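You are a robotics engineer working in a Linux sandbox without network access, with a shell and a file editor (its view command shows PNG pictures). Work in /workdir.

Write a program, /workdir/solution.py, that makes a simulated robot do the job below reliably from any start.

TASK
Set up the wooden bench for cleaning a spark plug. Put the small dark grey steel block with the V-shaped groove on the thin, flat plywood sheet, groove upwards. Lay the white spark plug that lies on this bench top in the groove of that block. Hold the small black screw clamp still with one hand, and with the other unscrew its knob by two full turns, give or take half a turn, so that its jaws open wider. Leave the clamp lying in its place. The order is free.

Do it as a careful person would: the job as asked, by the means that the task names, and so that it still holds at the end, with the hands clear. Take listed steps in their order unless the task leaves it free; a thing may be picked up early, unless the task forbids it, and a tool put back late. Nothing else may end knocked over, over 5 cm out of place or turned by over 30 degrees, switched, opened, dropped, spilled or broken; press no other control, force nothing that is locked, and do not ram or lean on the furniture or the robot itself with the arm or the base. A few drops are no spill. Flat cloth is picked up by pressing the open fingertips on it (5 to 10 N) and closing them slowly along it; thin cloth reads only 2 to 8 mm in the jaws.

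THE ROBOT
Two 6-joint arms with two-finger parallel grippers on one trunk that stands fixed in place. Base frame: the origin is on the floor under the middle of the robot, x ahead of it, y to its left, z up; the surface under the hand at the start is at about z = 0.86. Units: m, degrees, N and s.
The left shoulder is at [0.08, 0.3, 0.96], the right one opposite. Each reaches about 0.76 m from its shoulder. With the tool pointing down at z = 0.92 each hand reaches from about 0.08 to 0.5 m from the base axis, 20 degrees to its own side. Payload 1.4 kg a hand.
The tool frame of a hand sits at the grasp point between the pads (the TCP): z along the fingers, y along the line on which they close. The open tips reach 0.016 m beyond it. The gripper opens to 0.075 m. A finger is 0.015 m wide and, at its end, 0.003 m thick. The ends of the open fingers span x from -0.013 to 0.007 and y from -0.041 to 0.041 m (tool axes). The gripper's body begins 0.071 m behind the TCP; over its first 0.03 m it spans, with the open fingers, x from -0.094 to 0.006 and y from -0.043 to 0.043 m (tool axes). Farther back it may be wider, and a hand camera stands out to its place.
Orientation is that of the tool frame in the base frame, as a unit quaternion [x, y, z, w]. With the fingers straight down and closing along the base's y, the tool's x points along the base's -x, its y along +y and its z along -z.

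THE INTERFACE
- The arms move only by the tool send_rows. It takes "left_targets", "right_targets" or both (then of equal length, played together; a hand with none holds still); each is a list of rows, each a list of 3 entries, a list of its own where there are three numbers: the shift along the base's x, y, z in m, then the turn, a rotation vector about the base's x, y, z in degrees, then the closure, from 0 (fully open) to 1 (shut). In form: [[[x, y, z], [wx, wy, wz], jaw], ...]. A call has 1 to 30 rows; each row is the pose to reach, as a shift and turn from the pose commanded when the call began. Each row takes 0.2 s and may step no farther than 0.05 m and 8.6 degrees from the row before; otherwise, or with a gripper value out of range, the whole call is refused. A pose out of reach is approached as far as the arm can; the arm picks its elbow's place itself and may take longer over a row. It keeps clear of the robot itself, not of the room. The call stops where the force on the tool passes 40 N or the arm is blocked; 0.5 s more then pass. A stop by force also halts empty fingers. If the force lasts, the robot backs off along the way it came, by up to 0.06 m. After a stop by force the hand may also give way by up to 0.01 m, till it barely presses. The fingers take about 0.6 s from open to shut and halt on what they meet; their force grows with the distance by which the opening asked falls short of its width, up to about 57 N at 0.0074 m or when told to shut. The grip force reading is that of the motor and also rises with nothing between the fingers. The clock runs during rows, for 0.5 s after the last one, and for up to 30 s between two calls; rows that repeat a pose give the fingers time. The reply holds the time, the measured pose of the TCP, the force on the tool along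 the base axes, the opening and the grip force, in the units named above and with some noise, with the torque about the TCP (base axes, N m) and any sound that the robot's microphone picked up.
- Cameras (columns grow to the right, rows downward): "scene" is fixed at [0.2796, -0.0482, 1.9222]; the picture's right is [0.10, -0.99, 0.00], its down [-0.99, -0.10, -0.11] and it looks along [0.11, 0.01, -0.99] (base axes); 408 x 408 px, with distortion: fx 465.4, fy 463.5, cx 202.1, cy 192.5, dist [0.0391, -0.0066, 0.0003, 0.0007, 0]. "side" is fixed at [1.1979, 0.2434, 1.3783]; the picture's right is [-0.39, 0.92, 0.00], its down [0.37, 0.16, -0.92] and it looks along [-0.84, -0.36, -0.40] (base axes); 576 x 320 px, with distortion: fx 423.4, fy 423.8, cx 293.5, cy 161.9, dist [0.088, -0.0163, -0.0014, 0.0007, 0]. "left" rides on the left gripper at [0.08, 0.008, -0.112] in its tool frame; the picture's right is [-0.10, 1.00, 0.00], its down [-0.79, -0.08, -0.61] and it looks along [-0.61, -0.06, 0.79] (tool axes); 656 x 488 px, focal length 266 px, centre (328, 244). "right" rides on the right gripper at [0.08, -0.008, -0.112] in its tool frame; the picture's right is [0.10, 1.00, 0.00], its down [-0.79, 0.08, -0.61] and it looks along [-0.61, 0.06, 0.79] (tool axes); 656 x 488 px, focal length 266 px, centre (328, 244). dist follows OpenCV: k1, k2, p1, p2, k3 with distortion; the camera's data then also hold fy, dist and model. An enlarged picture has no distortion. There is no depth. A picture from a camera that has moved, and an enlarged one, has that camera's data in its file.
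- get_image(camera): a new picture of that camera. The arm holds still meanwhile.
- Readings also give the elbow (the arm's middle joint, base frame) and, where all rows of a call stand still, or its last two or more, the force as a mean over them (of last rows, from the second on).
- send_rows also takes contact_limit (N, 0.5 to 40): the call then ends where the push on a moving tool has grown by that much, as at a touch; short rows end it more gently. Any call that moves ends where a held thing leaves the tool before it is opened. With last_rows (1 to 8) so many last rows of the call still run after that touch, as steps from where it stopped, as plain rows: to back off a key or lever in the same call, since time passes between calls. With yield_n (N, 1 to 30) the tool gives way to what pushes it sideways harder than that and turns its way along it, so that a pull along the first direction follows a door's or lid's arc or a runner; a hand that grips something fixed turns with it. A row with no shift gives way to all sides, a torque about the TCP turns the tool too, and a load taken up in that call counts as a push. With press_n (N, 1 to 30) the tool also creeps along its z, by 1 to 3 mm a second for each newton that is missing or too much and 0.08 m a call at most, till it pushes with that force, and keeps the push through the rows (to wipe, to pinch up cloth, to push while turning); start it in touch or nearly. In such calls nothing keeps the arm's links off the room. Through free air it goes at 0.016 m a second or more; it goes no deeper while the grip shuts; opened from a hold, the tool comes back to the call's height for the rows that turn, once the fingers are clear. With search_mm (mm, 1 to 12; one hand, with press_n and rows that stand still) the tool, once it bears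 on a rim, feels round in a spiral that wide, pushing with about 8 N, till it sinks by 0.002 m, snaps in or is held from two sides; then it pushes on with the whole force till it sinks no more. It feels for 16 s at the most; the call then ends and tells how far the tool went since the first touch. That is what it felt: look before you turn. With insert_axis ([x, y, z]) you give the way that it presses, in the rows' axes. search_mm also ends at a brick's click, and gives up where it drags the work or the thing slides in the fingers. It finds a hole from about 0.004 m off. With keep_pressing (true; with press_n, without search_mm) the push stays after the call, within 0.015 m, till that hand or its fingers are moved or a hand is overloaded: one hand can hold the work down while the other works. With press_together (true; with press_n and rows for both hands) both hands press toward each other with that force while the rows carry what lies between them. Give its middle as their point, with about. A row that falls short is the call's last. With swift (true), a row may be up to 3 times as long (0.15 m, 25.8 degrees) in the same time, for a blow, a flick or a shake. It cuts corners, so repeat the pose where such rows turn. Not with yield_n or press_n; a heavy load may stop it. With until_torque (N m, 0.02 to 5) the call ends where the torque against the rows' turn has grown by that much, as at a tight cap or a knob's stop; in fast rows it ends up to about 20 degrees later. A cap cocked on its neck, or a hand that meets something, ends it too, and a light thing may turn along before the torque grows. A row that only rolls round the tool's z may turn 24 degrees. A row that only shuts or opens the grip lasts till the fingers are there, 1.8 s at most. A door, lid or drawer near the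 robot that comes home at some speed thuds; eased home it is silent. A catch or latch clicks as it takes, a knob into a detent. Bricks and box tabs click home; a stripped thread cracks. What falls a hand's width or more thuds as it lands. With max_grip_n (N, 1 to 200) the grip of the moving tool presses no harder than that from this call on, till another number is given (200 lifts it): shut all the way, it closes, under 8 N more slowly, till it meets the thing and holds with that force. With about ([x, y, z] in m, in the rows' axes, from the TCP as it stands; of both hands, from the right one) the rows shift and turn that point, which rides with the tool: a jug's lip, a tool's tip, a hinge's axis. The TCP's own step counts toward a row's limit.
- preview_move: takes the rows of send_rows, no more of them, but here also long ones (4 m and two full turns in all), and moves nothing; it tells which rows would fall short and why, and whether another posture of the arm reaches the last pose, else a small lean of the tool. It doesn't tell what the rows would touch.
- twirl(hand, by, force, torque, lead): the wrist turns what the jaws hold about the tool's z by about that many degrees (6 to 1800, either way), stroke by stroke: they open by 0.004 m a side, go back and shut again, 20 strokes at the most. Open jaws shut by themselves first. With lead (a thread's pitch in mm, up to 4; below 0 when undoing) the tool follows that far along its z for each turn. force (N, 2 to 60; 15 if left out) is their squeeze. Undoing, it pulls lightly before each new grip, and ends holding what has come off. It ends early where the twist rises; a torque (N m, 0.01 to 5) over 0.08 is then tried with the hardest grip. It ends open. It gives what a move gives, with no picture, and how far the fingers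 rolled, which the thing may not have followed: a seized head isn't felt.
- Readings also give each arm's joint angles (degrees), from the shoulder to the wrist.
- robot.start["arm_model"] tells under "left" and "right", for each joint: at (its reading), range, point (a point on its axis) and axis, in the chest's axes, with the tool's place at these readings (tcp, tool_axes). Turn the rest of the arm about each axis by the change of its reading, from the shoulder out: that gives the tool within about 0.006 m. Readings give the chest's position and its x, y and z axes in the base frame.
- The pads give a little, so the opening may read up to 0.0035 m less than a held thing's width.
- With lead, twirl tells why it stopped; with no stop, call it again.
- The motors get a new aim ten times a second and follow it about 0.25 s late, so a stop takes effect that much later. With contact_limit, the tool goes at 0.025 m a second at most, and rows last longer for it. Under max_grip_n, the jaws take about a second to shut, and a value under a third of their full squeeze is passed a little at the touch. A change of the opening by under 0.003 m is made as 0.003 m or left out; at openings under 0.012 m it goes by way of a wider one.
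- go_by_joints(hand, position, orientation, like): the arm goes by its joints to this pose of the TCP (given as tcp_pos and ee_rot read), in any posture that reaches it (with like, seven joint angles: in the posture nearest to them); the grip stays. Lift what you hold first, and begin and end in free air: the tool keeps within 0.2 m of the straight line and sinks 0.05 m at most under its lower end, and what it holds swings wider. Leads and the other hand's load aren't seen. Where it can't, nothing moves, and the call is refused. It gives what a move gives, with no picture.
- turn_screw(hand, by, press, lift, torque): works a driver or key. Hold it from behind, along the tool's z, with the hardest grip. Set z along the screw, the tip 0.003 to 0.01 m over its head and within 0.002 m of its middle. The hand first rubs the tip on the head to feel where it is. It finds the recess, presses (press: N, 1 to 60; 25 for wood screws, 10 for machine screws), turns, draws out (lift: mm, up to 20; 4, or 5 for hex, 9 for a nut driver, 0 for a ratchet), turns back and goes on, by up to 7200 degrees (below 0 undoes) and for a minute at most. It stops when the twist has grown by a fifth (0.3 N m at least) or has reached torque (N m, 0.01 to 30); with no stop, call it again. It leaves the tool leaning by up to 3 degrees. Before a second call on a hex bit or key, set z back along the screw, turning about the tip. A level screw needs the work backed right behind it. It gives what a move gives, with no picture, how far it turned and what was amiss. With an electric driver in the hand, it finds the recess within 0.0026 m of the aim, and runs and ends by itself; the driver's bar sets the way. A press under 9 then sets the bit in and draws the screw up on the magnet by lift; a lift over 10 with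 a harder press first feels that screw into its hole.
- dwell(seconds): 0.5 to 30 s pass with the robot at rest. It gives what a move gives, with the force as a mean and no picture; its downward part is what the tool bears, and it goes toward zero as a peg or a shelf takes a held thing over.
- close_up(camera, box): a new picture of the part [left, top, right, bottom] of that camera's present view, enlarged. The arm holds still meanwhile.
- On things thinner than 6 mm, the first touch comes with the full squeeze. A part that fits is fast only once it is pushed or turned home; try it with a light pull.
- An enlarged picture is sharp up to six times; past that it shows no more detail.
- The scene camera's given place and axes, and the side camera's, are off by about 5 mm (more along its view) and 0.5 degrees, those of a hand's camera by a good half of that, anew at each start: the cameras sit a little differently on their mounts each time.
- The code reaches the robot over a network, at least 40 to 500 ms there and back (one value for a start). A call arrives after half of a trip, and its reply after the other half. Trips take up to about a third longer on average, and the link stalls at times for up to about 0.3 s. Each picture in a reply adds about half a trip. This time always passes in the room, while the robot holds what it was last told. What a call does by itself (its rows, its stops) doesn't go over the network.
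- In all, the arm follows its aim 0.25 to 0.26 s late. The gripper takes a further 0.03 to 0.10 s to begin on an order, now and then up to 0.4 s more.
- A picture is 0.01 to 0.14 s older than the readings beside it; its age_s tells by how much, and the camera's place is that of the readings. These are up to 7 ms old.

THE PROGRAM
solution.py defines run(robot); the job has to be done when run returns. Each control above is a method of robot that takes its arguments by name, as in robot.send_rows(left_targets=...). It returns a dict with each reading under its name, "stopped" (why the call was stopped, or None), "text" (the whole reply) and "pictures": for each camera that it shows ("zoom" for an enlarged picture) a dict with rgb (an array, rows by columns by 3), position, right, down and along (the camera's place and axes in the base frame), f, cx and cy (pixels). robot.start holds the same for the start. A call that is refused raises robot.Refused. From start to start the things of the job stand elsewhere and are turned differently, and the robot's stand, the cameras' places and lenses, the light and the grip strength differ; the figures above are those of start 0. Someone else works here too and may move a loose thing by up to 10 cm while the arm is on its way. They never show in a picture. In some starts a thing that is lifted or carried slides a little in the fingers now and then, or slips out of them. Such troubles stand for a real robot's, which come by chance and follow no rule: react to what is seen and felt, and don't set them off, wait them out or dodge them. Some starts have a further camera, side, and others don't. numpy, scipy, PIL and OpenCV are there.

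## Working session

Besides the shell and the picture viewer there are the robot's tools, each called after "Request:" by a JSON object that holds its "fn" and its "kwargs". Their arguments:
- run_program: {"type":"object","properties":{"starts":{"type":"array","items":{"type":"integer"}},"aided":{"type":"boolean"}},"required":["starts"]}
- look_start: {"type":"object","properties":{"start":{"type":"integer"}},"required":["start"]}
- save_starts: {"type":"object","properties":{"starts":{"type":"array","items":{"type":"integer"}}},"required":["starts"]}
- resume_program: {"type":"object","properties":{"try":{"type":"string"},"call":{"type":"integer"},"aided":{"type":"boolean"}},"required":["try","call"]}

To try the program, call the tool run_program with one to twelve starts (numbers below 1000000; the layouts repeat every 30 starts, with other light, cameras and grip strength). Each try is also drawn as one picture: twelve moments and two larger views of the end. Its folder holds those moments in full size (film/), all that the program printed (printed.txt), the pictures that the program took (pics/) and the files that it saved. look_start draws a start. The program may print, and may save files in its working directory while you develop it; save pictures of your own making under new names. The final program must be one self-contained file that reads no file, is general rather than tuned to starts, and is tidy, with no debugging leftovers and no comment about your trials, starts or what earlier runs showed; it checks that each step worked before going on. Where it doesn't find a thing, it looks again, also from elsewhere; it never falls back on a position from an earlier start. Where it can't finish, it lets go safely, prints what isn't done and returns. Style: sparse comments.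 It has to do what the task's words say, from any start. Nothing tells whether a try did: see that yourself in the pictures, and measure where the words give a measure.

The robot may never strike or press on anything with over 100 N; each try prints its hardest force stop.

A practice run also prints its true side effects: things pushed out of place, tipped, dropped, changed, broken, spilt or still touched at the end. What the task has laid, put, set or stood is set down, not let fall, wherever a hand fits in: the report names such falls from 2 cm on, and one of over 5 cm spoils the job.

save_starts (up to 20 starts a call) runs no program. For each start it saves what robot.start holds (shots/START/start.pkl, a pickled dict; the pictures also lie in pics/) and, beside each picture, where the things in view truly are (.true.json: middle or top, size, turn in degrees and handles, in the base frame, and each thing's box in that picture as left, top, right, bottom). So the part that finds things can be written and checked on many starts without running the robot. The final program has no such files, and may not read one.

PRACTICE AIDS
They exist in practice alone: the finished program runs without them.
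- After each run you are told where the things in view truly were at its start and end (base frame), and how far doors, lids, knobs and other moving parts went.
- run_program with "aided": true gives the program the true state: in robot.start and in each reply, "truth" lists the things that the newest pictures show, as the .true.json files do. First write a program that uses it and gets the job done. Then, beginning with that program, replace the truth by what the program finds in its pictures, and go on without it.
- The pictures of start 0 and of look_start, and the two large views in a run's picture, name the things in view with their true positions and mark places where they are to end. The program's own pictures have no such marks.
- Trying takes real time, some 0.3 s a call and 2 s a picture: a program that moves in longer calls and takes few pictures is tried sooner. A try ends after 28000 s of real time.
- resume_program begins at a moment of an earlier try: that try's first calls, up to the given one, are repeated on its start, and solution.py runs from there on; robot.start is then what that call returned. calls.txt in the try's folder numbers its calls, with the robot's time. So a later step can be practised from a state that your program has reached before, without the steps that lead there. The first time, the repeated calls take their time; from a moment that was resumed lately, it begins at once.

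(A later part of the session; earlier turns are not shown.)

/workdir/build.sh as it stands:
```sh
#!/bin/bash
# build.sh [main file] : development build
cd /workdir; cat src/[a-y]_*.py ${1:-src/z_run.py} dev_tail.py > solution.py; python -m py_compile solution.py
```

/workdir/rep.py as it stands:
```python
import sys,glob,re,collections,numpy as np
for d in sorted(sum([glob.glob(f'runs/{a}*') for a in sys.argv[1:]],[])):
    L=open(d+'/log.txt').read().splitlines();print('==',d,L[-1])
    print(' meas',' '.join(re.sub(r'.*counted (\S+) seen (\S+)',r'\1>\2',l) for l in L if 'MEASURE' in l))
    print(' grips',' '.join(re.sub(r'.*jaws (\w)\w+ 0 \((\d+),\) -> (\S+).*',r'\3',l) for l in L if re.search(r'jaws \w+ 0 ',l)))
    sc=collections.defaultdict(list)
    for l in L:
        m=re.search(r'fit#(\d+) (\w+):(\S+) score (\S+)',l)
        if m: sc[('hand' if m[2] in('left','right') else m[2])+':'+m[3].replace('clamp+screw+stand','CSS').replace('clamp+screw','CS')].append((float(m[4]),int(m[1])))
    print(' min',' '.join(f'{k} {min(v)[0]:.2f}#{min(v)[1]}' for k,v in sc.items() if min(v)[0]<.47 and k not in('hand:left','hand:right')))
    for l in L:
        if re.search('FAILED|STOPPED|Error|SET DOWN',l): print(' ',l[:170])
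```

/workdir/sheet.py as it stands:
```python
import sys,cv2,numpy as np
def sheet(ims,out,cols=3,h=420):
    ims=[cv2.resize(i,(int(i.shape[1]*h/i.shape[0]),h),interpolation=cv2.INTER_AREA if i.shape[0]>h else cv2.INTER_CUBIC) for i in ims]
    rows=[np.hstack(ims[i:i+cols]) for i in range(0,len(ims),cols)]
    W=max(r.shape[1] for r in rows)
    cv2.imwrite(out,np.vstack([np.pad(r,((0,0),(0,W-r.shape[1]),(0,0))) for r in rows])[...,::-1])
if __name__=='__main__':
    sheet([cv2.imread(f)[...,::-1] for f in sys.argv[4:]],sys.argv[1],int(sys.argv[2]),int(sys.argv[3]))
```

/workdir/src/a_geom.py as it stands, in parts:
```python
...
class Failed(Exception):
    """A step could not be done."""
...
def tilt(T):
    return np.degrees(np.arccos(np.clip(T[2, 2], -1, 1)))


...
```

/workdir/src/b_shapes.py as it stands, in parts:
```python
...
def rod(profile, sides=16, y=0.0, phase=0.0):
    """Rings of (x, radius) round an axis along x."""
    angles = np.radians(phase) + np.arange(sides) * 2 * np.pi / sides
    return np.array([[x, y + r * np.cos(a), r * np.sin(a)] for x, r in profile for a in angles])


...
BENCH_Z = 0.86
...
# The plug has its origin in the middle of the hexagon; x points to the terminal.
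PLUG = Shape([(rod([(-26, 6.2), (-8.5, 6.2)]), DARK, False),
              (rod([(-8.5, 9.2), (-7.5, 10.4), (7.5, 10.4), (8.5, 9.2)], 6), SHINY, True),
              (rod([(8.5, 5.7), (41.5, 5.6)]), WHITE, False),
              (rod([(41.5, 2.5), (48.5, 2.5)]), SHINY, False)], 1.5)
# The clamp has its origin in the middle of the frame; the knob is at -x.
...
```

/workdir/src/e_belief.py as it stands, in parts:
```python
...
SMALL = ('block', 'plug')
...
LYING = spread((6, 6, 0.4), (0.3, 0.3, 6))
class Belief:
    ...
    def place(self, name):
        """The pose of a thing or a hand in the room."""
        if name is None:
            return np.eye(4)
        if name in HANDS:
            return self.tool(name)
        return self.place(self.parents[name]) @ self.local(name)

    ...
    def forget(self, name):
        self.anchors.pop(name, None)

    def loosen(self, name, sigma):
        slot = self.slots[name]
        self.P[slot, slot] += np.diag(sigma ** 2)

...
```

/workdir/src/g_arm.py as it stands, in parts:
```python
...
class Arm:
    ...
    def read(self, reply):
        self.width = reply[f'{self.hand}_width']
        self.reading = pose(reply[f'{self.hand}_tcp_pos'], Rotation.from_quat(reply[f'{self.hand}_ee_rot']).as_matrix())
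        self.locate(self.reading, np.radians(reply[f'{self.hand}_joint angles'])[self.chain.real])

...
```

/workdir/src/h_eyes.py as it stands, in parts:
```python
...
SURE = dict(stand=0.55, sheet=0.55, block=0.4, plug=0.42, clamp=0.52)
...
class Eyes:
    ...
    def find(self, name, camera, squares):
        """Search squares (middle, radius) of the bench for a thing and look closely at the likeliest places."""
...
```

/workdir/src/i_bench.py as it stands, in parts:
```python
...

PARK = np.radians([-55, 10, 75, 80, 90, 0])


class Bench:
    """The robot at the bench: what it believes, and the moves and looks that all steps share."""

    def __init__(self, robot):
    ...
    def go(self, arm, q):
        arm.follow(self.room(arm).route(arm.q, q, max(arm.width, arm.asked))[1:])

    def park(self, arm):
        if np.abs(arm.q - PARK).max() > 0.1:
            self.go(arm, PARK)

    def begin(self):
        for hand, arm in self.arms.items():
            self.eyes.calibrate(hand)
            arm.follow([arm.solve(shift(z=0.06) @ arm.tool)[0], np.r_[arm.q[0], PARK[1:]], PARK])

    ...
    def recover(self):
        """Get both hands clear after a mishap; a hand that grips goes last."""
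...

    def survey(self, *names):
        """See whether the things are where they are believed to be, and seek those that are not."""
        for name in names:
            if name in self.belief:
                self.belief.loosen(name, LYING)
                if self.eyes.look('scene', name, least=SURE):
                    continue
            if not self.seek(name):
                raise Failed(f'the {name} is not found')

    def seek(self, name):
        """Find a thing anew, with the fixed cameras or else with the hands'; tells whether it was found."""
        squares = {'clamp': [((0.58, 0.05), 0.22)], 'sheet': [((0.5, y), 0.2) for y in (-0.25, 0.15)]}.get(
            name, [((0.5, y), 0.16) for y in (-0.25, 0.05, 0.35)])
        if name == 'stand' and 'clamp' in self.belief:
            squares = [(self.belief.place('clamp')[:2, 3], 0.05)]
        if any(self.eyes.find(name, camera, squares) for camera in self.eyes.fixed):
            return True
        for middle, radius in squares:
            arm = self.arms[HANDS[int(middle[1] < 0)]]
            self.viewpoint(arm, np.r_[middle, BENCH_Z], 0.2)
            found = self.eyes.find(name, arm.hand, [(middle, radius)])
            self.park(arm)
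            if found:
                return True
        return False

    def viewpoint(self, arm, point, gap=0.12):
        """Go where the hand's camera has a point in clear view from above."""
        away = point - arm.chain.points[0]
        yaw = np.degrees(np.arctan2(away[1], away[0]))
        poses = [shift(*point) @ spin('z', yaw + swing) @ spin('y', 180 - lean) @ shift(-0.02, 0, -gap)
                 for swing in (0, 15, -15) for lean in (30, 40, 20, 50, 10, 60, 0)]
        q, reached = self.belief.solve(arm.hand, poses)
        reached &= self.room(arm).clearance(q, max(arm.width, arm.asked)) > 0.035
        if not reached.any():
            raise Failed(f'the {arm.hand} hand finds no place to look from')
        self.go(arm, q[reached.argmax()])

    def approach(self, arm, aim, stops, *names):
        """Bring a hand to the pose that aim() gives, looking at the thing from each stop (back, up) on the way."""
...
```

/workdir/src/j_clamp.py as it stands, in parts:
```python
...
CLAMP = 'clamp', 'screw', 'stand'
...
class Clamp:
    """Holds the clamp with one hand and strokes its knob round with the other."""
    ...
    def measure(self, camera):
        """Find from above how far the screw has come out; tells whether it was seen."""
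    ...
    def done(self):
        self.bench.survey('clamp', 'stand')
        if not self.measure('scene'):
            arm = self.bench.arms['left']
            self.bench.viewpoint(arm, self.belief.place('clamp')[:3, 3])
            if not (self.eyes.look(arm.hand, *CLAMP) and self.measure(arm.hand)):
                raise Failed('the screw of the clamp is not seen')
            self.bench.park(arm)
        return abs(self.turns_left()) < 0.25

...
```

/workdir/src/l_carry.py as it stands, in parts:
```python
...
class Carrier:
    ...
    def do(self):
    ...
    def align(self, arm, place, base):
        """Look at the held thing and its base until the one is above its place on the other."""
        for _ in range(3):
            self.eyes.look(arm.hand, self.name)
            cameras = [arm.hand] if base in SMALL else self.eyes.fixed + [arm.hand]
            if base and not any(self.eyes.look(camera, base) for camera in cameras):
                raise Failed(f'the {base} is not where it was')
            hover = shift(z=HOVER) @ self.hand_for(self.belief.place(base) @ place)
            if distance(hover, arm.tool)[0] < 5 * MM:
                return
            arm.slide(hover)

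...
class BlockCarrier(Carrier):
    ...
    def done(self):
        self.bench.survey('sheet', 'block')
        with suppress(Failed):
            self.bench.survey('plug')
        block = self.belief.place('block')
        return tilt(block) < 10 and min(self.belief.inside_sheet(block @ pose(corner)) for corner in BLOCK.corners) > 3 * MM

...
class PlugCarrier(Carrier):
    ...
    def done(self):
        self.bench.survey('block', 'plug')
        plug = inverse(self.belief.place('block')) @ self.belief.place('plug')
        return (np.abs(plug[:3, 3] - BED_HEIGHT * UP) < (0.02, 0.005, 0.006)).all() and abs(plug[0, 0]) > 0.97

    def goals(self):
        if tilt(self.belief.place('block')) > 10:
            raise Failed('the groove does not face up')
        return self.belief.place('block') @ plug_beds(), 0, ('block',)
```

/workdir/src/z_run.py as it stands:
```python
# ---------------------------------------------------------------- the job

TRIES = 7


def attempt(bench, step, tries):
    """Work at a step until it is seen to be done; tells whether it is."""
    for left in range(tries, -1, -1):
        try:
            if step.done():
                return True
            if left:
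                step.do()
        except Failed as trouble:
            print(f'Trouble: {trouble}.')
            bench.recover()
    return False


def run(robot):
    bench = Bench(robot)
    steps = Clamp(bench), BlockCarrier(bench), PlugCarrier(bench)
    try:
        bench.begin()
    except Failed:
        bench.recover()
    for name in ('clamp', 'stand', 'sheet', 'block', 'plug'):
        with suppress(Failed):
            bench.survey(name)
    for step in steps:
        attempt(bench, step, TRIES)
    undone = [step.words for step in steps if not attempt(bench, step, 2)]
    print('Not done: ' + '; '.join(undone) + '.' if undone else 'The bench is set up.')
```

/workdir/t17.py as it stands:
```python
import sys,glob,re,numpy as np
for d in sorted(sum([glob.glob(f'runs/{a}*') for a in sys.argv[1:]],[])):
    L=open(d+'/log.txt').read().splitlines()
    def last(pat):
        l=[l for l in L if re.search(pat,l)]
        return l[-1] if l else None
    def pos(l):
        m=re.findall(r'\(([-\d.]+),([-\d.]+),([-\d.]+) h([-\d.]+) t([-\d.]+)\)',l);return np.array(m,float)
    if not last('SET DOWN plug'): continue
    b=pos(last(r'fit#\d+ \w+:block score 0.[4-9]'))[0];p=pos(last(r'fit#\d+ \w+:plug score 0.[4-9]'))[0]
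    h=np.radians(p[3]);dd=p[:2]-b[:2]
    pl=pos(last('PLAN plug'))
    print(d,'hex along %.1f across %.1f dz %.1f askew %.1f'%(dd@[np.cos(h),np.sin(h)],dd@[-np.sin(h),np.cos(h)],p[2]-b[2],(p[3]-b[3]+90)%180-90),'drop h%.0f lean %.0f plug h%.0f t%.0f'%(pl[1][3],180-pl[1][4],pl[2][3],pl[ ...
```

View /workdir/v/a.png

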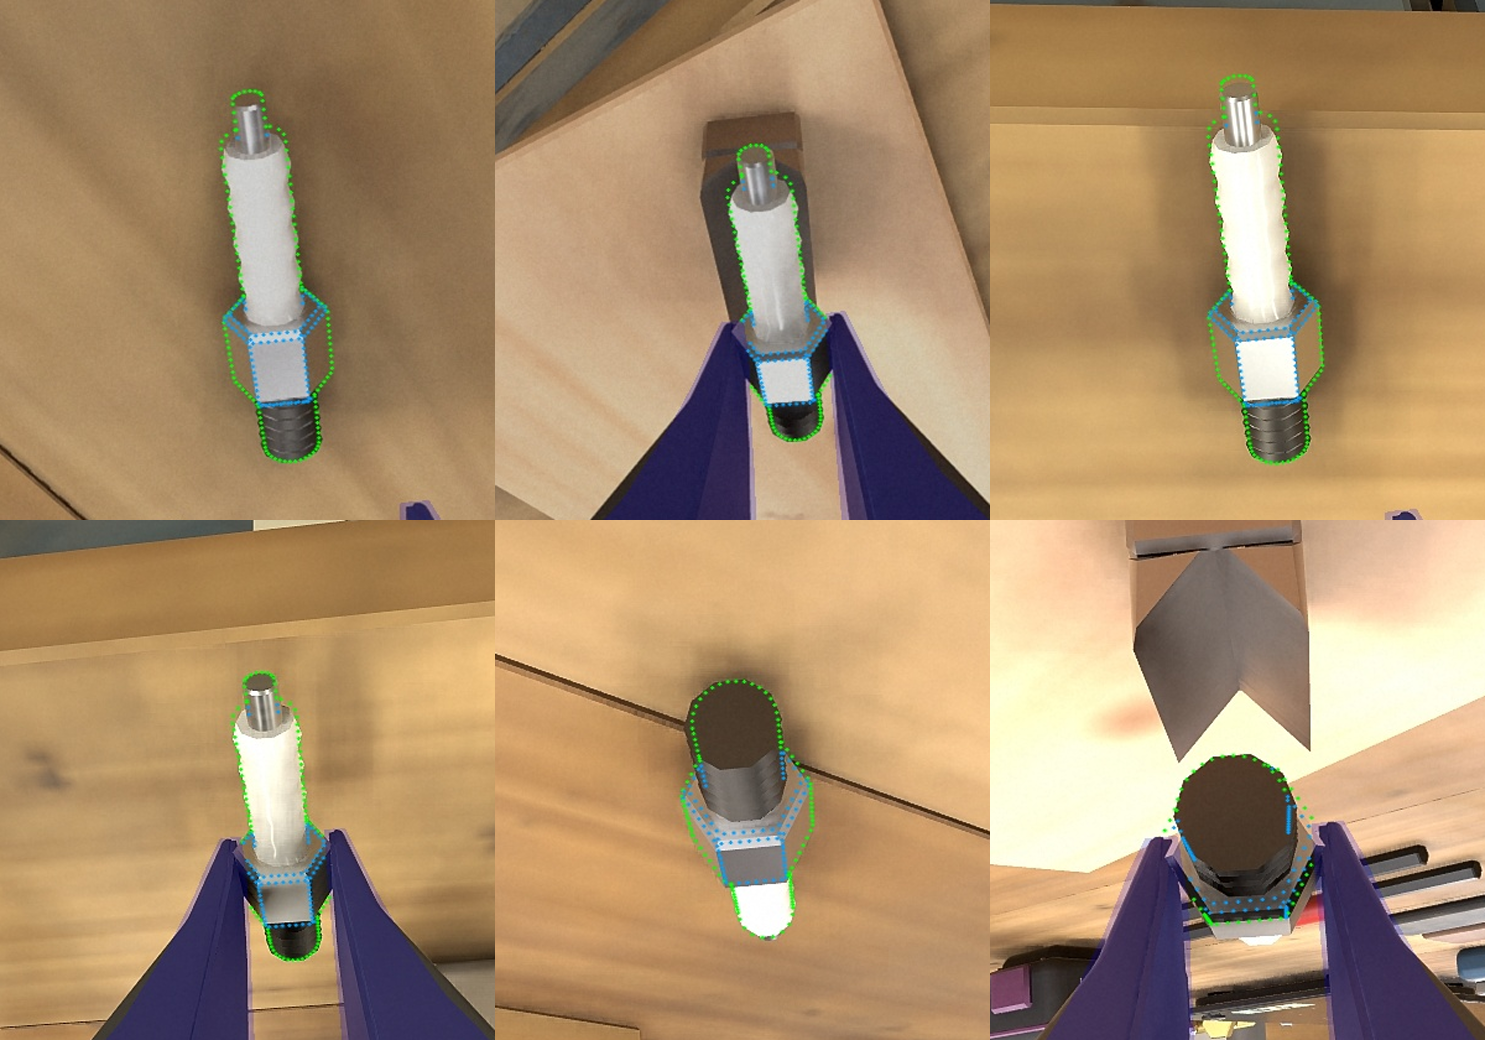

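```bash
cd /workdir && cp -r src src_017 && python - <<'E'
import re
def sub(f,a,b):
    s=open(f).read();assert s.count(a)==1,(f,a,s.count(a));open(f,'w').write(s.replace(a,b))
sub('src/b_shapes.py',"rod([(-26, 6.2), (-8.5, 6.2)])","rod([(-26, 6.6), (-8.5, 6.6)])")
sub('src/b_shapes.py',"rod([(8.5, 5.7), (41.5, 5.6)])","rod([(8.5, 5.7), (40.5, 5.4)])")
sub('src/b_shapes.py',"rod([(41.5, 2.5), (48.5, 2.5)])","rod([(40.5, 2.4), (47.5, 2.4)])")
s=open('src/i_bench.py').read()
a=s.index('    def survey(');b=s.index('    def viewpoint(')
s=s[:a]+'''    def survey(self, *names):
        """See whether the things are where they are believed to be, and seek those that are not."""
        for name in names:
            if name in self.belief:
                self.belief.loosen(name, LYING)
                if self.eyes.look('scene', name, least=SURE) or self.inspect(name):
                    continue
            if not any(found and (name not in SMALL or self.inspect(name)) for found in self.searches(name)):
                self.belief.forget(name)
                raise Failed(f'the {name} is not found')

    def searches(self, name):
        """Search for a thing with the fixed cameras, then with the hands'; yields whether each search found it."""
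        squares = {'clamp': [((0.58, 0.05), 0.22)], 'sheet': [((0.5, y), 0.2) for y in (-0.25, 0.15)]}.get(
            name, [((0.5, y), 0.16) for y in (0.05, 0.35, -0.25)])
        if name == 'stand' and 'clamp' in self.belief:
            squares = [(self.belief.place('clamp')[:2, 3], 0.05)]
        for camera in self.eyes.fixed:
            yield self.eyes.find(name, camera, squares)
        for turn_taken, (middle, radius) in itertools.product((0, 1), squares):
            self.belief.forget(name)
            arm = self.nearest(np.r_[middle, BENCH_Z])[turn_taken]
            yield self.peer(arm, np.r_[middle, BENCH_Z], 0.2, lambda: self.eyes.find(name, arm.hand, [(middle, radius)]))

    def nearest(self, point):
        return sorted(self.arms.values(), key=lambda arm: np.linalg.norm(point - arm.chain.points[0]))

    def inspect(self, name, look=None):
        """Whether a hand's camera shows a thing from close by; look(hand) may do more than see it."""
        point, look = self.belief.place(name)[:3, 3], look or (lambda hand: self.eyes.look(hand, name))
        for arm in self.nearest(point):
            seen = self.peer(arm, point, 0.12, lambda: look(arm.hand))
            if seen is not None:
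                return seen
        return False

    def peer(self, arm, point, gap, look):
        """What look() gives once the hand's camera is over the point; None if it cannot get there."""
        q = self.viewpoint(arm, point, gap)
        if q is None:
            return None
        self.go(arm, q)
        seen = look()
        self.park(arm)
        return seen

'''+s[b:]
open('src/i_bench.py','w').write(s)
E
grep -n viewpoint src/*.py t1[12].py
```

```text
src/i_bench.py:88:        q = self.viewpoint(arm, point, gap)
src/i_bench.py:96:    def viewpoint(self, arm, point, gap=0.12):
src/j_clamp.py:70:            self.bench.viewpoint(arm, self.belief.place('clamp')[:3, 3])
src/j_clamp.py:82:            bench.viewpoint(arm, belief.place('clamp')[:3, 3])
src/l_carry.py:19:            self.bench.viewpoint(arm, belief.place(thing)[:3, 3], 0.1)
```

```bash
cd /workdir && python - <<'E'
def sub(f,a,b):
    s=open(f).read();assert s.count(a)==1,(f,a,s.count(a));open(f,'w').write(s.replace(a,b))
s=open('src/i_bench.py').read()
a=s.index('    def searches(');b=s.index('    def viewpoint(')
s=s[:a]+'''    def searches(self, name):
        """Search for a thing with the fixed cameras, then with the hands'; yields whether each search found it."""
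        squares = SQUARES[name]
        if name == 'stand' and 'clamp' in self.belief:
            squares = [(self.belief.place('clamp')[:2, 3], 0.05)]
        for camera in self.eyes.fixed:
            yield self.eyes.find(name, camera, squares)
        for middle, radius in squares:
            yield self.glance(np.r_[middle, BENCH_Z], lambda hand: self.eyes.find(name, hand, [(middle, radius)]), 0.2)

    def inspect(self, name):
        return self.glance(self.belief.place(name)[:3, 3], lambda hand: self.eyes.look(hand, name))

    def glance(self, point, look, gap=0.12):
        """Whether look(hand) succeeds from above the point, with the nearer hand or else with the other."""
        for arm in sorted(self.arms.values(), key=lambda arm: np.linalg.norm(point - arm.chain.points[0])):
            seen = False
            with suppress(Failed):
                self.viewpoint(arm, point, gap)
                seen = look(arm.hand)
            self.park(arm)
            if seen:
                return True
        return False

'''+s[b:]
s=s.replace('''PARK = np.radians([-55, 10, 75, 80, 90, 0])
''','''PARK = np.radians([-55, 10, 75, 80, 90, 0])
# The squares of the bench (middle, radius) that are searched for each thing.
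SQUARES = {**dict.fromkeys(('clamp', 'stand'), [((0.58, 0.05), 0.22)]),
           'sheet': [((0.5, y), 0.2) for y in (-0.25, 0.15)],
           **dict.fromkeys(SMALL, [((0.5, y), 0.16) for y in (0.05, 0.35, -0.25)])}
''')
open('src/i_bench.py','w').write(s)
sub('src/j_clamp.py','''        if not self.measure('scene'):
            arm = self.bench.arms['left']
            self.bench.viewpoint(arm, self.belief.place('clamp')[:3, 3])
            if not (self.eyes.look(arm.hand, *CLAMP) and self.measure(arm.hand)):
                raise Failed('the screw of the clamp is not seen')
            self.bench.park(arm)
''','''        if not (self.measure('scene') or self.bench.glance(
                self.belief.place('clamp')[:3, 3], lambda hand: self.eyes.look(hand, *CLAMP) and self.measure(hand))):
            raise Failed('the screw of the clamp is not seen')
''')
sub('src/l_carry.py','''                raise Failed(f'the {base} is not where it was')
            hover''','''                raise Failed(f'the {base} is not where it was')
            for camera in self.eyes.fixed if base in SMALL else ():
                self.eyes.look(camera, self.name, least=SURE)
            hover''')
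sub('src/l_carry.py','''        self.bench.survey('sheet', 'block')
        with suppress(Failed):
            self.bench.survey('plug')
''','''        self.bench.survey('sheet', 'block')
        with suppress(Failed):
            self.bench.survey('plug')
''')
sub('src/l_carry.py','''        self.bench.survey('block', 'plug')
        plug =''','''        if 'plug' not in self.belief:
            raise Failed('the plug is not found')
        plug =''')
sub('src/l_carry.py','''        if tilt(self.belief.place('block')) > 10:
            raise Failed('the groove does not face up')
''','')
open('src/z_run.py','w').write('''# ---------------------------------------------------------------- the job

def attempt(bench, steps, tries):
    """Work at the first of the steps that is not seen to be done until all are; returns those that are left."""
    for left in range(tries, -1, -1):
        todo = list(steps)
        try:
            while todo and todo[0].done():
                todo.pop(0)
            if not (todo and left):
                break
            todo[0].do()
        except Failed as trouble:
            print(f'Trouble: {trouble}.')
            bench.recover()
    return todo


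def run(robot):
    bench = Bench(robot)
    jobs = [Clamp(bench)], [BlockCarrier(bench), PlugCarrier(bench)]
    try:
        bench.begin()
    except Failed:
        bench.recover()
    for name in ('clamp', 'stand', 'sheet', 'block', 'plug'):
        with suppress(Failed):
            bench.survey(name)
    for tries in (6, 2):
        undone = [step.words for steps in jobs for step in attempt(bench, steps, tries * len(steps))]
    print('Not done: ' + '; '.join(undone) + '.' if undone else 'The bench is set up.')
''')
E
./build.sh && echo ok
```

```text
ok
```

Request:
{"fn": "run_program", "kwargs": {"starts": [33,38]}}

```text
start 33: the program ran to its end; ended at 681 s after 306 calls; force stops 0; side effects: none; picture: runs/018_start33/film.png
truly, at the start (base frame, m): vee block middle [0.472, 0.171, 0.873], turned -95.0 degrees; plywood backing board middle [0.575, -0.18, 0.863], turned -92.0 degrees; spark plug middle [0.448, 0.32, 0.869], turned 168.0 degrees; small screw clamp middle [0.599, 0.145, 0.944], turned 180.0 degrees; small screw clamp knob middle [0.528, 0.172, 0.944], turned to 0.0 degrees (shut -2880.0, open 3360.0); small screw clamp screw middle [0.585, 0.172, 0.944], slid to -0.0 (shut -0.024, open 0.028); salt block middle [0.6, 0.159, 0.897], turned -90.0 degrees; drivers drawer middle [0.585, -0.36, 0.728], slid to 0.0 (shut 0.0, open 0.35); bits drawer middle [0.585, 0.15, 0.728], slid to 0.0 (shut 0.0, open 0.35); middle batten screw middle [0.715, 0.27, 0.904], slid to 0.0 (shut 0.0, open 0.02); left batten screw middle [0.715, 0.34, 0.904], slid to 0.0 (shut 0.0, open 0.02); right batten screw middle [0.715, 0.2, 0.884], slid to 0.02 (shut 0.0, open 0.02); spliced cable piece middle [0.75, -0.28, 0.864],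 turned -87.0 degrees; steel parts dish middle [0.715, 0.52, 0.876], turned -90.0 degrees; spliced cable piece middle [0.79, -0.28, 0.864], turned -87.0 degrees; pack H release button middle [0.732, -0.087, 0.881], slid to -0.0 (shut 0.0, open 0.003)
truly, at the end (base frame, m): vee block middle [0.523, -0.115, 0.879], turned -139.0 degrees; plywood backing board middle [0.575, -0.18, 0.863], turned -92.0 degrees; spark plug middle [0.527, -0.121, 0.894], turned 131.0 degrees; small screw clamp middle [0.601, 0.146, 0.944], turned 179.0 degrees; small screw clamp knob middle [0.525, 0.175, 0.944], turned to -722.6 degrees (shut -2880.0, open 3360.0)
truly, parts that move: small screw clamp knob turns from -2880 (shut) to 3360 (open) degrees: 0 at the start, -722.6 to 0 on the way, -722.6 at the end; small screw clamp screw slides from -24 (shut) to 28 (open) mm: -0 at the start, -6 to -0 on the way, -6 at the end; drivers drawer slides from 0 (shut) to 350 (open) mm: 0 at the start, 0 to 0 on the way, 0 at the end; bits drawer slides from 0 (shut) to 350 (open) mm: 0 at the start, 0 to 0 on the way, 0 at the end; middle batten screw slides from 0 (shut) to 20 (open) mm: 0 at the start, 0 to 0 on the way, 0 at the end; left batten screw slides from 0 (shut) to 20 (open) mm: 0 at the start, 0 to 0 on the way, 0 at the end; right batten screw slides from 0 (shut) to 20 (open) mm: 20 at the start, 20 to 20 on the way, 20 at the end; pack H release button slides from 0 (shut) to 3 (open) mm: -0 at the start, -0 to -0 on the way, -0 at the end
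Trouble: the clamp is not where it was.
Trouble: the clamp is not where it was.
The bench is set up.

start 38: the program ran to its end; ended at 633 s after 283 calls; force stops 0; side effects: none; picture: runs/018_start38/film.png
truly, at the start (base frame, m): vee block middle [0.563, 0.041, 0.873], turned 68.0 degrees; plywood backing board middle [0.528, -0.169, 0.863], turned -76.0 degrees; spark plug middle [0.558, 0.351, 0.869], turned 41.0 degrees; small screw clamp middle [0.599, 0.145, 0.944], turned 180.0 degrees; small screw clamp knob middle [0.528, 0.172, 0.944], turned to 0.0 degrees (shut -2880.0, open 3360.0); small screw clamp screw middle [0.585, 0.172, 0.944], slid to -0.0 (shut -0.024, open 0.028); salt block middle [0.6, 0.159, 0.897], turned -90.0 degrees; drivers drawer middle [0.585, -0.36, 0.728], slid to 0.0 (shut 0.0, open 0.35); bits drawer middle [0.585, 0.15, 0.728], slid to 0.0 (shut 0.0, open 0.35); middle batten screw middle [0.715, 0.27, 0.904], slid to 0.0 (shut 0.0, open 0.02); left batten screw middle [0.715, 0.34, 0.904], slid to 0.0 (shut 0.0, open 0.02); right batten screw middle [0.715, 0.2, 0.884], slid to 0.02 (shut 0.0, open 0.02); spliced cable piece middle [0.75, -0.28, 0.864], turned -87.0 degrees; steel parts dish middle [0.715, 0.52, 0.876], turned -90.0 degrees; spliced cable piece middle [0.79, -0.28, 0.864], turned -87.0 degrees; pack J release button middle [0.762, -0.452, 0.881], slid to -0.0 (shut 0.0, open 0.003)
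truly, at the end (base frame, m): vee block middle [0.528, -0.106, 0.879], turned 34.0 degrees; plywood backing board middle [0.528, -0.169, 0.863], turned -76.0 degrees; spark plug middle [0.534, -0.114, 0.894], turned -64.0 degrees; small screw clamp middle [0.596, 0.143, 0.944], turned 176.0 degrees; small screw clamp knob middle [0.521, 0.174, 0.944], turned to -746.0 degrees (shut -2880.0, open 3360.0)
truly, parts that move: small screw clamp knob turns from -2880 (shut) to 3360 (open) degrees: 0 at the start, -812.5 to 0.1 on the way, -746 at the end; small screw clamp screw slides from -24 (shut) to 28 (open) mm: -0 at the start, -6.8 to -0 on the way, -6.2 at the end; drivers drawer slides from 0 (shut) to 350 (open) mm: 0 at the start, 0 to 0 on the way, 0 at the end; bits drawer slides from 0 (shut) to 350 (open) mm: 0 at the start, 0 to 0 on the way, 0 at the end; middle batten screw slides from 0 (shut) to 20 (open) mm: 0 at the start, 0 to 0 on the way, 0 at the end; left batten screw slides from 0 (shut) to 20 (open) mm: 0 at the start, 0 to 0 on the way, 0 at the end; right batten screw slides from 0 (shut) to 20 (open) mm: 20 at the start, 20 to 20 on the way, 20 at the end; pack J release button slides from 0 (shut) to 3 (open) mm: -0 at the start, -0 to -0 on the way, -0 at the end
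The bench is set up.
```

```bash
cd /workdir && python rep.py 018; python t17.py 018; grep -n -B6 -A6 FAILED runs/018_start33/log.txt | cut -c1-200 | head -50; grep -E "MEASURE|clamp\+screw score" runs/018_start38/log.txt | cut -c1-170; grep -B12 "SET DOWN plug" runs/018_start38/log.txt | cut -c1-170
```

```text
== runs/018_start33 [306 t678] cpu 51.543017617
 meas 0.00>0.00 0.00>0.02 0.02>-0.07 3.23>3.06 6.00>5.96 5.96>5.97 5.97>5.94
 grips 17.8 17.8 17.8 15.9 16.2 15.9 15.9 15.9 16.2 15.9 15.9 15.9 15.9 16.2 16.2 15.9 16.2 15.9 15.9 15.9 21.9 20.0
 min scene:stand 0.25#5 scene:block 0.02#54 side:block 0.38#61 hand:block 0.03#55 hand:plug 0.32#15 hand:CSS 0.28#25 side:plug 0.36#83
  [61 t122] FAILED the clamp is not where it was
  [88 t193] FAILED the clamp is not where it was
  [235 t547] FAILED the left hand finds no place to look from
  [257 t597] SET DOWN block (513.8,-120.5,865.9 h128.3 t0.3) in hand [-0.07 -0.02  0.9 ] [ 1.23  0.76 -0.24] width 0.0219
  [287 t653] SET DOWN plug (518.5,-122.1,894.4 h127.7 t0.3) in hand [ 0.8  -0.02 -2.46] [1.11 8.87 0.36] width 0.02
== runs/018_start38 [283 t630] cpu 37.368644427
 meas 0.00>0.00 3.30>3.20 6.00>5.93 5.93>5.41 5.41>5.16 6.00>6.58 6.00>6.06 6.06>5.73
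 grips 18.0 16.0 16.0 15.6 16.0 16.0 16.0 16.0 16.0 16.0 16.0 16.3 15.6 16.0 16.0 16.0 16.0 16.0 50.0 20.1 18.0 16.0 15.6 15.6 15.6 16.0
 min scene:plug 0.43#46 side:plug 0.26#47
  [15 t11] FAILED the left hand finds no place to look from
  [171 t390] SET DOWN block (525.5,-108.1,866.0 h124.2 t0.1) in hand [-3.94 -0.05 -2.57] [ 1.04 -0.39  0.38] width 0.05
  [199 t446] SET DOWN plug (519.5,-103.2,894.7 h-55.4 t0.4) in hand [ 2.1   0.04 -1.8 ] [ 0.05 -0.04  0.07] width 0.0201
runs/018_start33 hex along -12.1 across 1.1 dz 28.4 askew 0.6 drop h128 lean 45 plug h128 t0  [ 0.8  -0.02 -2.46] [1.11 8.87 0.36] width 0.02
runs/018_start38 hex along 2.8 across 2.7 dz 28.5 askew -7.5 drop h125 lean 45 plug h-55 t0  [ 2.1   0.04 -1.8 ] [ 0.05 -0.04  0.07] width 0.0201
42-[54 t108] fit#22 right:clamp+screw+stand score 0.53 [0.44 0.54 0.64] [1.   0.3  0.72] step [ 3.1 -3.4 -2.2] [ 0.4 -0.1  0.2] at (605.1,143.8,941.2 h-0.7 t0.3) 0.7s
43-[56 t111] fit#23 right:clamp+screw+stand score 0.67 [0.7  0.42 0.71] [1.   0.24 0.61] step [-0.3  0.3  2.1] [ 0.   0.3 -0.1] at (599.8,147.1,944.2 h-0.3 t0.3) 0.5s
44-[57 t114] settle right 0 calls, before [-0.01  0.59 -0.99] left [-0.01  0.59 -0.99] [-0.15  0.23  0.24] sag [ 0.08  0.34 -0.39 -0.03 -0.07 -0.01]
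45-[58 t116] jaws right 0 (25,) -> 17.8 grip 22.2 F [-3.5, -3.8, 1.7] tool (575.4,103.7,943.6 h-20.6 t90.0)
46-[59 t116] fit#24 right:clamp+screw+stand score 0.64 [0.73 0.63 0.62] [0.69 0.09 0.58] step [-0.1  0.1  0.7] [-0.2  0.4  0. ] at (600.7,146.3,943.9 h-0.2 t0.4) 0.6s
47-[61 t122] fit#25 left:clamp+screw+stand score 0.28 [0.31 0.36 0.22] [0.84 0.93 0.51] step [ 14.8 -15.6 -18.1] [0.  0.9 0.2] at (585.7,162.9,927.4 h0.7 t0.2) 0.6s
48:[61 t122] FAILED the clamp is not where it was
49-[64 t133] jaws right 38 () -> 37.8 grip 0.0 F [-0.1, -0.9, 1.1] tool (575.9,103.1,943.7 h-20.6 t89.8)
50-[68 t146] fit#26 scene:clamp score 0.75 [0.75] [1.] step [-0.   0.2 -0.2] [ 0.3  0.2 -0. ] at (601.0,145.8,943.8 h-0.3 t0.2) 0.3s
51-[69 t146] fit#27 scene:stand score 0.59 [0.59] [0.88] step [ 0.2 -0.  -0.1] [ 0.1 -0.  -0. ] at (601.8,159.1,860.3 h179.8 t0.3) 0.1s
52-[70 t146] fit#28 scene:clamp+screw score 0.70 [0.75 0.64] [1.   0.81] step [0.1 0.  0.3] [ 0.1  0.  -0.1] at (601.1,145.8,943.7 h-0.3 t0.2) 0.3s
53-[70 t146] MEASURE counted 0.00 seen 0.02
54-[72 t153] fit#29 left:clamp+screw+stand score 0.40 [0.42 0.28 0.64] [0.95 0.5  0.28] step [ 10.1 -19.  -14. ] [ 1.8  2.5 -0.2] at (588.3,162.2,928.8 h2.3 t1.9) 0.6s
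--
57-[80 t177] fit#32 right:clamp+screw+stand score 0.60 [0.65 0.22 0.69] [1.   0.26 0.62] step [-1.2  0.7  1.9] [ 0.  -0.4 -0.1] at (596.9,148.4,944.4 h0.1 t0.6) 0.4s
58-[82 t182] settle right 1 calls, before [ 0.21  0.74 -2.05] left [ 0.19 -0.44  0.55] [-0.1   0.31  0.11] sag [ 0.12  0.22 -0.21 -0.2   0.    0.03]
59-[83 t184] jaws right 0 (25,) -> 17.8 grip 22.3 F [-4.4, -4.3, 2.1] tool (573.0,105.6,942.5 h-19.9 t89.7)
60-[84 t184] fit#33 right:clamp+screw+stand score 0.66 [0.75 0.64 0.63] [0.69 0.08 0.58] step [-0.1 -0.3  1.2] [-0.1  0.5  0. ] at (597.8,148.5,943.4 h0.2 t0.3) 0.5s
61-[86 t190] fit#34 left:clamp+screw+stand score 0.42 [0.35 0.49 0.41] [0.58 0.88 0.5 ] step [ 0.5  2.8 -0. ] [ 1.   1.5 -0.4] at (597.7,147.9,946.2 h1.7 t1.3) 0.5s
62-[88 t193] fit#35 left:clamp+screw+stand score 0.38 [0.47 0.45 0.34] [0.77 0.81 0.69] step [-0.1 -5.2  0.4] [-0.4  0.3  0.1] at (597.8,147.5,938.3 h1.4 t0.7) 0.4s
63:[88 t193] FAILED the clamp is not where it was
64-[91 t203] jaws right 38 () -> 37.8 grip 0.1 F [0.4, 0.2, -0.1] tool (572.2,103.2,946.1 h-19.6 t89.2)
65-[95 t217] fit#36 scene:clamp score 0.75 [0.75] [1.] step [-0.5 -0.1  0.1] [0.1 0.9 0.1] at (596.3,146.8,943.4 h0.3 t0.5) 0.4s
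66-[96 t217] fit#37 scene:stand score 0.59 [0.59] [0.88] step [ 0.4 -0.2  0.1] [0.1 0.1 0.1] at (596.8,159.6,860.2 h-179.8 t0.5) 0.2s
67-[97 t217] fit#38 scene:clamp+screw score 0.70 [0.75 0.64] [1.   0.81] step [-0.  -0.  -0.2] [ 0.   0.1 -0.2] at (596.5,146.6,943.6 h0.3 t0.4) 0.4s
68-[97 t217] MEASURE counted 0.02 seen -0.07
69-[99 t224] fit#39 left:clamp+screw+stand score 0.49 [0.63 0.52 0.63] [0.96 0.94 0.54] step [ 0.1 -7.3  9.8] [-1.4  2.4  1.3] at (604.2,144.5,934.3 h2.3 t2.0) 0.6s
--
154-[229 t531]   cand block 0.25(395.0,91.5,860.0 h120.0 t0.0) 0.15(505.5,-26.0,860.0 h82.5 t0.0) 0.17(410.0,100.5,860.0 h120.0 t0.0)
155-[230 t531]   cand block 0.21(383.0,237.5,860.0 h82.5 t0.0) 0.18(372.5,251.0,860.0 h22.5 t0.0) 0.16(381.5,200.0,860.0 h82.5 t0.0)
156-[231 t531]   cand block 0.34(626.0,-267.5,860.0 h60.0 t0.0) 0.18(639.5,-250.5,860.0 h60.0 t0.0) 0.21(630.5,-287.0,860.0 h150.0 t0.0)
157-[232 t531] fit#61 side:block score 0.38 [0.38] [1.] step [ 3.   4.6 -9.6] [-0.1  5.7  1. ] at (632.2,-258.7,863.4 h54.2 t0.2) 0.2s
158-[232 t531] find block side True (632.3,-259.4,866.0 h54.2 t0.1) 2.1s
159-[234 t542] fit#62 right:block score 0.03 [0.03] [1.] step [0.4 0.3 0.7] [-0.  0. -0.] at (633.0,-258.9,866.2 h54.2 t0.0) 0.2s
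160:[235 t547] FAILED the left hand finds no place to look from
161-[237 t553]   cand block 0.41(490.0,79.5,860.0 h172.5 t0.0) 0.36(368.0,-79.0,860.0 h97.5 t0.0) 0.34(365.0,-62.5,860.0 h97.5 t0.0)
162-[238 t553] fit#63 left:block score 0.46 [0.46] [1.] step [-0.9 -1.3 -2.5] [ 0.1 -0.8  0.3] at (487.2,80.3,859.7 h171.6 t0.1) 0.1s
163-[239 t553] fit#64 left:block score 0.44 [0.44] [1.] step [ 0.1 -0.6 -0.5] [-0.1  0.3  0. ] at (367.5,-78.5,859.6 h97.7 t0.2) 0.2s
164-[240 t553] fit#65 left:block score 0.44 [0.44] [1.] step [-11.7   4.5  10. ] [-0.2  0.2 -0. ] at (367.4,-78.4,859.9 h97.7 t0.2) 0.1s
165-[240 t553] find block left True (487.6,80.2,860.0 h171.6 t0.0) 1.2s
166-[243 t566] fit#66 left:block score 0.45 [0.45] [1.] step [-1.  -1.  -0.5] [-0. -0. -0.] at (486.4,79.8,859.2 h171.6 t0.0) 0.1s
[30 t47] fit#12 scene:clamp+screw score 0.69 [0.72 0.66] [1.   0.94] step [0.1 0.1 0.5] [0.2 0.1 0. ] at (594.9,145.4,943.5 h-0.1 t0.4) 0.4s
[30 t47] MEASURE counted 0.00 seen 0.00
[97 t222] fit#20 scene:clamp+screw score 0.63 [0.65 0.61] [0.9 1. ] step [-3.5 -3.5  1.3] [0.  0.6 1.6] at (589.7,140.7,943.8 h-1.9 t0.2) 0.5s
[97 t222] MEASURE counted 3.30 seen 3.20
[140 t327] fit#23 scene:clamp+screw score 0.63 [0.63 0.63] [0.9 1. ] step [ 0.3 -0.4  0.4] [0.1 0.3 0.5] at (589.2,141.3,944.1 h-2.5 t0.4) 0.4s
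[140 t327] MEASURE counted 6.00 seen 5.93
[149 t350] fit#26 scene:clamp+screw score 0.68 [0.73 0.64] [1. 1.] step [ 0.1 -0.   0.2] [ 0.5  0.4 -0.2] at (589.5,141.3,944.0 h-2.5 t1.2) 0.4s
[149 t350] MEASURE counted 5.93 seen 5.41
[213 t468] fit#53 scene:clamp+screw score 0.70 [0.74 0.66] [1. 1.] step [ 0.1 -0.   0.1] [ 0.7  0.5 -0.2] at (589.1,142.1,943.8 h-2.5 t2.3) 0.5s
[213 t468] MEASURE counted 5.41 seen 5.16
[251 t566] fit#61 scene:clamp+screw score 0.63 [0.63 0.62] [0.94 1.  ] step [ 0.2 -0.1 -0.1] [0.3 0.5 0.5] at (589.7,142.6,944.0 h-3.0 t1.0) 0.3s
[251 t566] MEASURE counted 6.00 seen 6.58
[271 t607] fit#64 scene:clamp+screw score 0.64 [0.63 0.64] [0.94 1.  ] step [ 0.4  0.2 -0.1] [-0.   0.2  0.3] at (589.9,143.0,944.1 h-3.4 t1.5) 0.4s
[271 t607] MEASURE counted 6.00 seen 6.06
[280 t630] fit#67 scene:clamp+screw score 0.68 [0.72 0.64] [1. 1.] step [ 0. -0. -0.] [ 0.3 -0.  -0. ] at (590.0,143.2,944.1 h-3.4 t1.5) 0.4s
[280 t630] MEASURE counted 6.06 seen 5.73
[180 t406] PLAN plug left cost 2.3 w0.018 pick (541.7,341.6,878.8 h-139.0 t135.0) drop (515.6,-96.7,904.3 h124.7 t134.6) goal (519.9,-102.9,894.5 h-55.5 t0.4) final True
[183 t416] fit#40 left:block score 0.48 [0.48] [1.] step [-2.3  2.5  1.1] [-0.4  0.1 -0.2] at (522.1,-110.1,868.0 h124.7 t0.8) 0.1s
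[185 t422] fit#41 left:plug score 0.60 [0.6] [1.] step [ 2.1 -0.1 -0.2] [0.1 0.1 0. ] at (547.3,348.3,869.0 h41.1 t0.2) 0.1s
[185 t422] PLAN plug left cost 2.2 w0.018 pick (541.6,341.5,878.8 h-139.0 t135.2) drop (515.3,-96.9,904.4 h124.8 t134.6) goal (519.5,-103.0,894.6 h-55.4 t0.5) final True
[187 t425] fit#42 left:plug score 0.55 [0.55] [1.] step [ 0.2  1.8 -0.3] [ 0.1 -0.   0.1] at (547.1,346.4,870.7 h41.0 t0.3) 0.1s
[189 t428] fit#43 left:plug score 0.53 [0.53] [1.] step [ 2.   0.1 -1. ] [0.1 0.2 0. ] at (545.2,347.2,869.4 h41.2 t0.4) 0.1s
[191 t433] settle left 1 calls, before [2.67 1.   3.11] left [-1.11  0.32 -0.05] [ 0.07  0.12 -0.04] sag [-0.01  0.01 -0.26 -0.24  0.03 -0.01]
[192 t434] jaws left 0 (30,) -> 20.1 grip 27.9 F [-0.9, -1.3, 1.0] tool (544.0,341.3,879.8 h-138.6 t135.0)
[196 t446] fit#44 left:plug score 0.77 [0.77] [0.6] step [ 0.   0.6 -1.9] [-0.2 -0.1  0. ] at (518.9,-99.7,918.4 h-55.1 t0.7) 0.1s
[197 t446] fit#45 left:block score 0.53 [0.53] [1.] step [-0.6  1.2  0.4] [ 0.1 -0.2  0. ] at (522.1,-108.4,867.2 h124.5 t0.3) 0.1s
[198 t446] fit#46 scene:plug score 0.43 [0.55] [0.3] step [-1.7  0.6  0.1] [-0.1 -0.1 -0. ] at (520.1,-100.4,917.1 h-55.0 t0.8) 0.1s
[199 t446] fit#47 side:plug score 0.26 [0.26] [0.52] step [ -4.3 -18.6  -0.1] [ 0.7 -0.1  0.1] at (515.9,-107.3,934.3 h-54.9 t1.1) 0.2s
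[199 t446] SET DOWN plug (519.5,-103.2,894.7 h-55.4 t0.4) in hand [ 2.1   0.04 -1.8 ] [ 0.05 -0.04  0.07] width 0.0201
```

```bash
cd /workdir && sed -n 24,41p runs/018_start33/log.txt | cut -c1-190; d=runs/018_start33; python sheet.py v/a.png 3 400 $d/fit012.jpg $d/fit013.jpg $d/fit015.jpg $d/fit016.jpg $d/fit020.jpg $d/fit025.jpg
```

```text
[22 t11]   cand block 0.37(633.5,-246.0,860.0 h60.0 t0.0) 0.23(623.0,-261.5,860.0 h60.0 t0.0) 0.19(405.5,-358.0,860.0 h37.5 t0.0)
[23 t11] fit#11 side:block score 0.39 [0.39] [1.] step [0.  6.8 4.2] [-0.4  5.5  0.9] at (631.4,-247.7,858.5 h54.4 t0.5) 0.1s
[23 t11] find block side True (632.6,-250.2,866.0 h54.5 t0.1) 1.7s
[25 t24] fit#12 right:block score 0.20 [0.21] [1.] step [-1.   5.9 -4.5] [ 1.   2.7 -5.2] at (628.6,-251.5,872.2 h57.3 t5.1) 0.1s
[29 t39] fit#13 left:block score 0.48 [0.51] [1.] step [-1.3 34.1 13.2] [-1.2 -3.8 -2.2] at (635.6,-259.6,901.3 h50.4 t1.8) 0.2s
[32 t48]   cand plug 0.07(511.0,40.5,869.0 h165.0 t0.0) 0.12(559.0,13.5,869.0 h150.0 t0.0) 0.09(472.5,59.5,869.0 h-30.0 t0.0)
[33 t48]   cand plug 0.49(454.5,318.0,869.0 h165.0 t0.0) 0.27(459.0,250.5,869.0 h-15.0 t0.0) 0.07(571.0,292.5,869.0 h135.0 t0.0)
[34 t48]   cand plug 0.11(563.5,-351.0,869.0 h-90.0 t0.0) 0.14(396.0,-174.5,869.0 h90.0 t0.0) 0.11(545.5,-396.0,869.0 h-90.0 t0.0)
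[35 t48] fit#14 scene:plug score 0.62 [0.62] [1.] step [ 0.   0.4 -0.5] [-0.1 -1.7 -1.4] at (455.1,317.7,869.0 h167.2 t0.2) 0.2s
[35 t48] find plug scene True (454.9,318.1,869.0 h167.1 t0.1) 2.4s
[37 t55] fit#15 left:plug score 0.32 [0.36] [1.] step [ 13.9 -13.7 -15.3] [ 0.1  3.3 -0.8] at (436.2,333.1,862.7 h170.4 t0.5) 0.2s
[41 t69] fit#16 right:plug score 0.63 [0.63] [1.] step [-3.9 -1.   3.8] [-0.7  0.5 -0.5] at (460.2,319.4,868.2 h167.7 t0.9) 0.3s
[44 t79] fit#17 scene:clamp score 0.75 [0.75] [1.] step [ 0.2 -0.   0.7] [ 0.1 -0.1  0. ] at (599.6,143.9,943.6 h-0.3 t0.2) 0.4s
[45 t79] fit#18 scene:stand score 0.57 [0.57] [0.93] step [-0.  -0.1  0.1] [ 0.1 -0.1 -0. ] at (600.3,157.3,860.0 h179.8 t0.1) 0.2s
[46 t79] fit#19 scene:clamp+screw score 0.70 [0.76 0.62] [1.   0.81] step [ 0.  -0.   0.3] [ 0.  -0.  -0.1] at (599.7,143.9,943.8 h-0.2 t0.2) 0.4s
[46 t79] MEASURE counted 0.00 seen 0.00
[48 t86] fit#20 left:clamp+screw+stand score 0.32 [0.38 0.29 0.6 ] [0.86 0.51 0.29] step [ 12.5 -18.4 -14.2] [ 1.7  2.9 -0.4] at (587.7,162.6,929.8 h2.8 t1.6) 0.8s
[52 t101] fit#21 right:clamp+screw+stand score 0.64 [0.71 0.55 0.68] [0.96 1.   0.4 ] step [ 0.3 -2.1 -2.2] [ 1.4  2.  -0.5] at (597.9,142.4,941.9 h1.7 t1.7) 0.5s
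```

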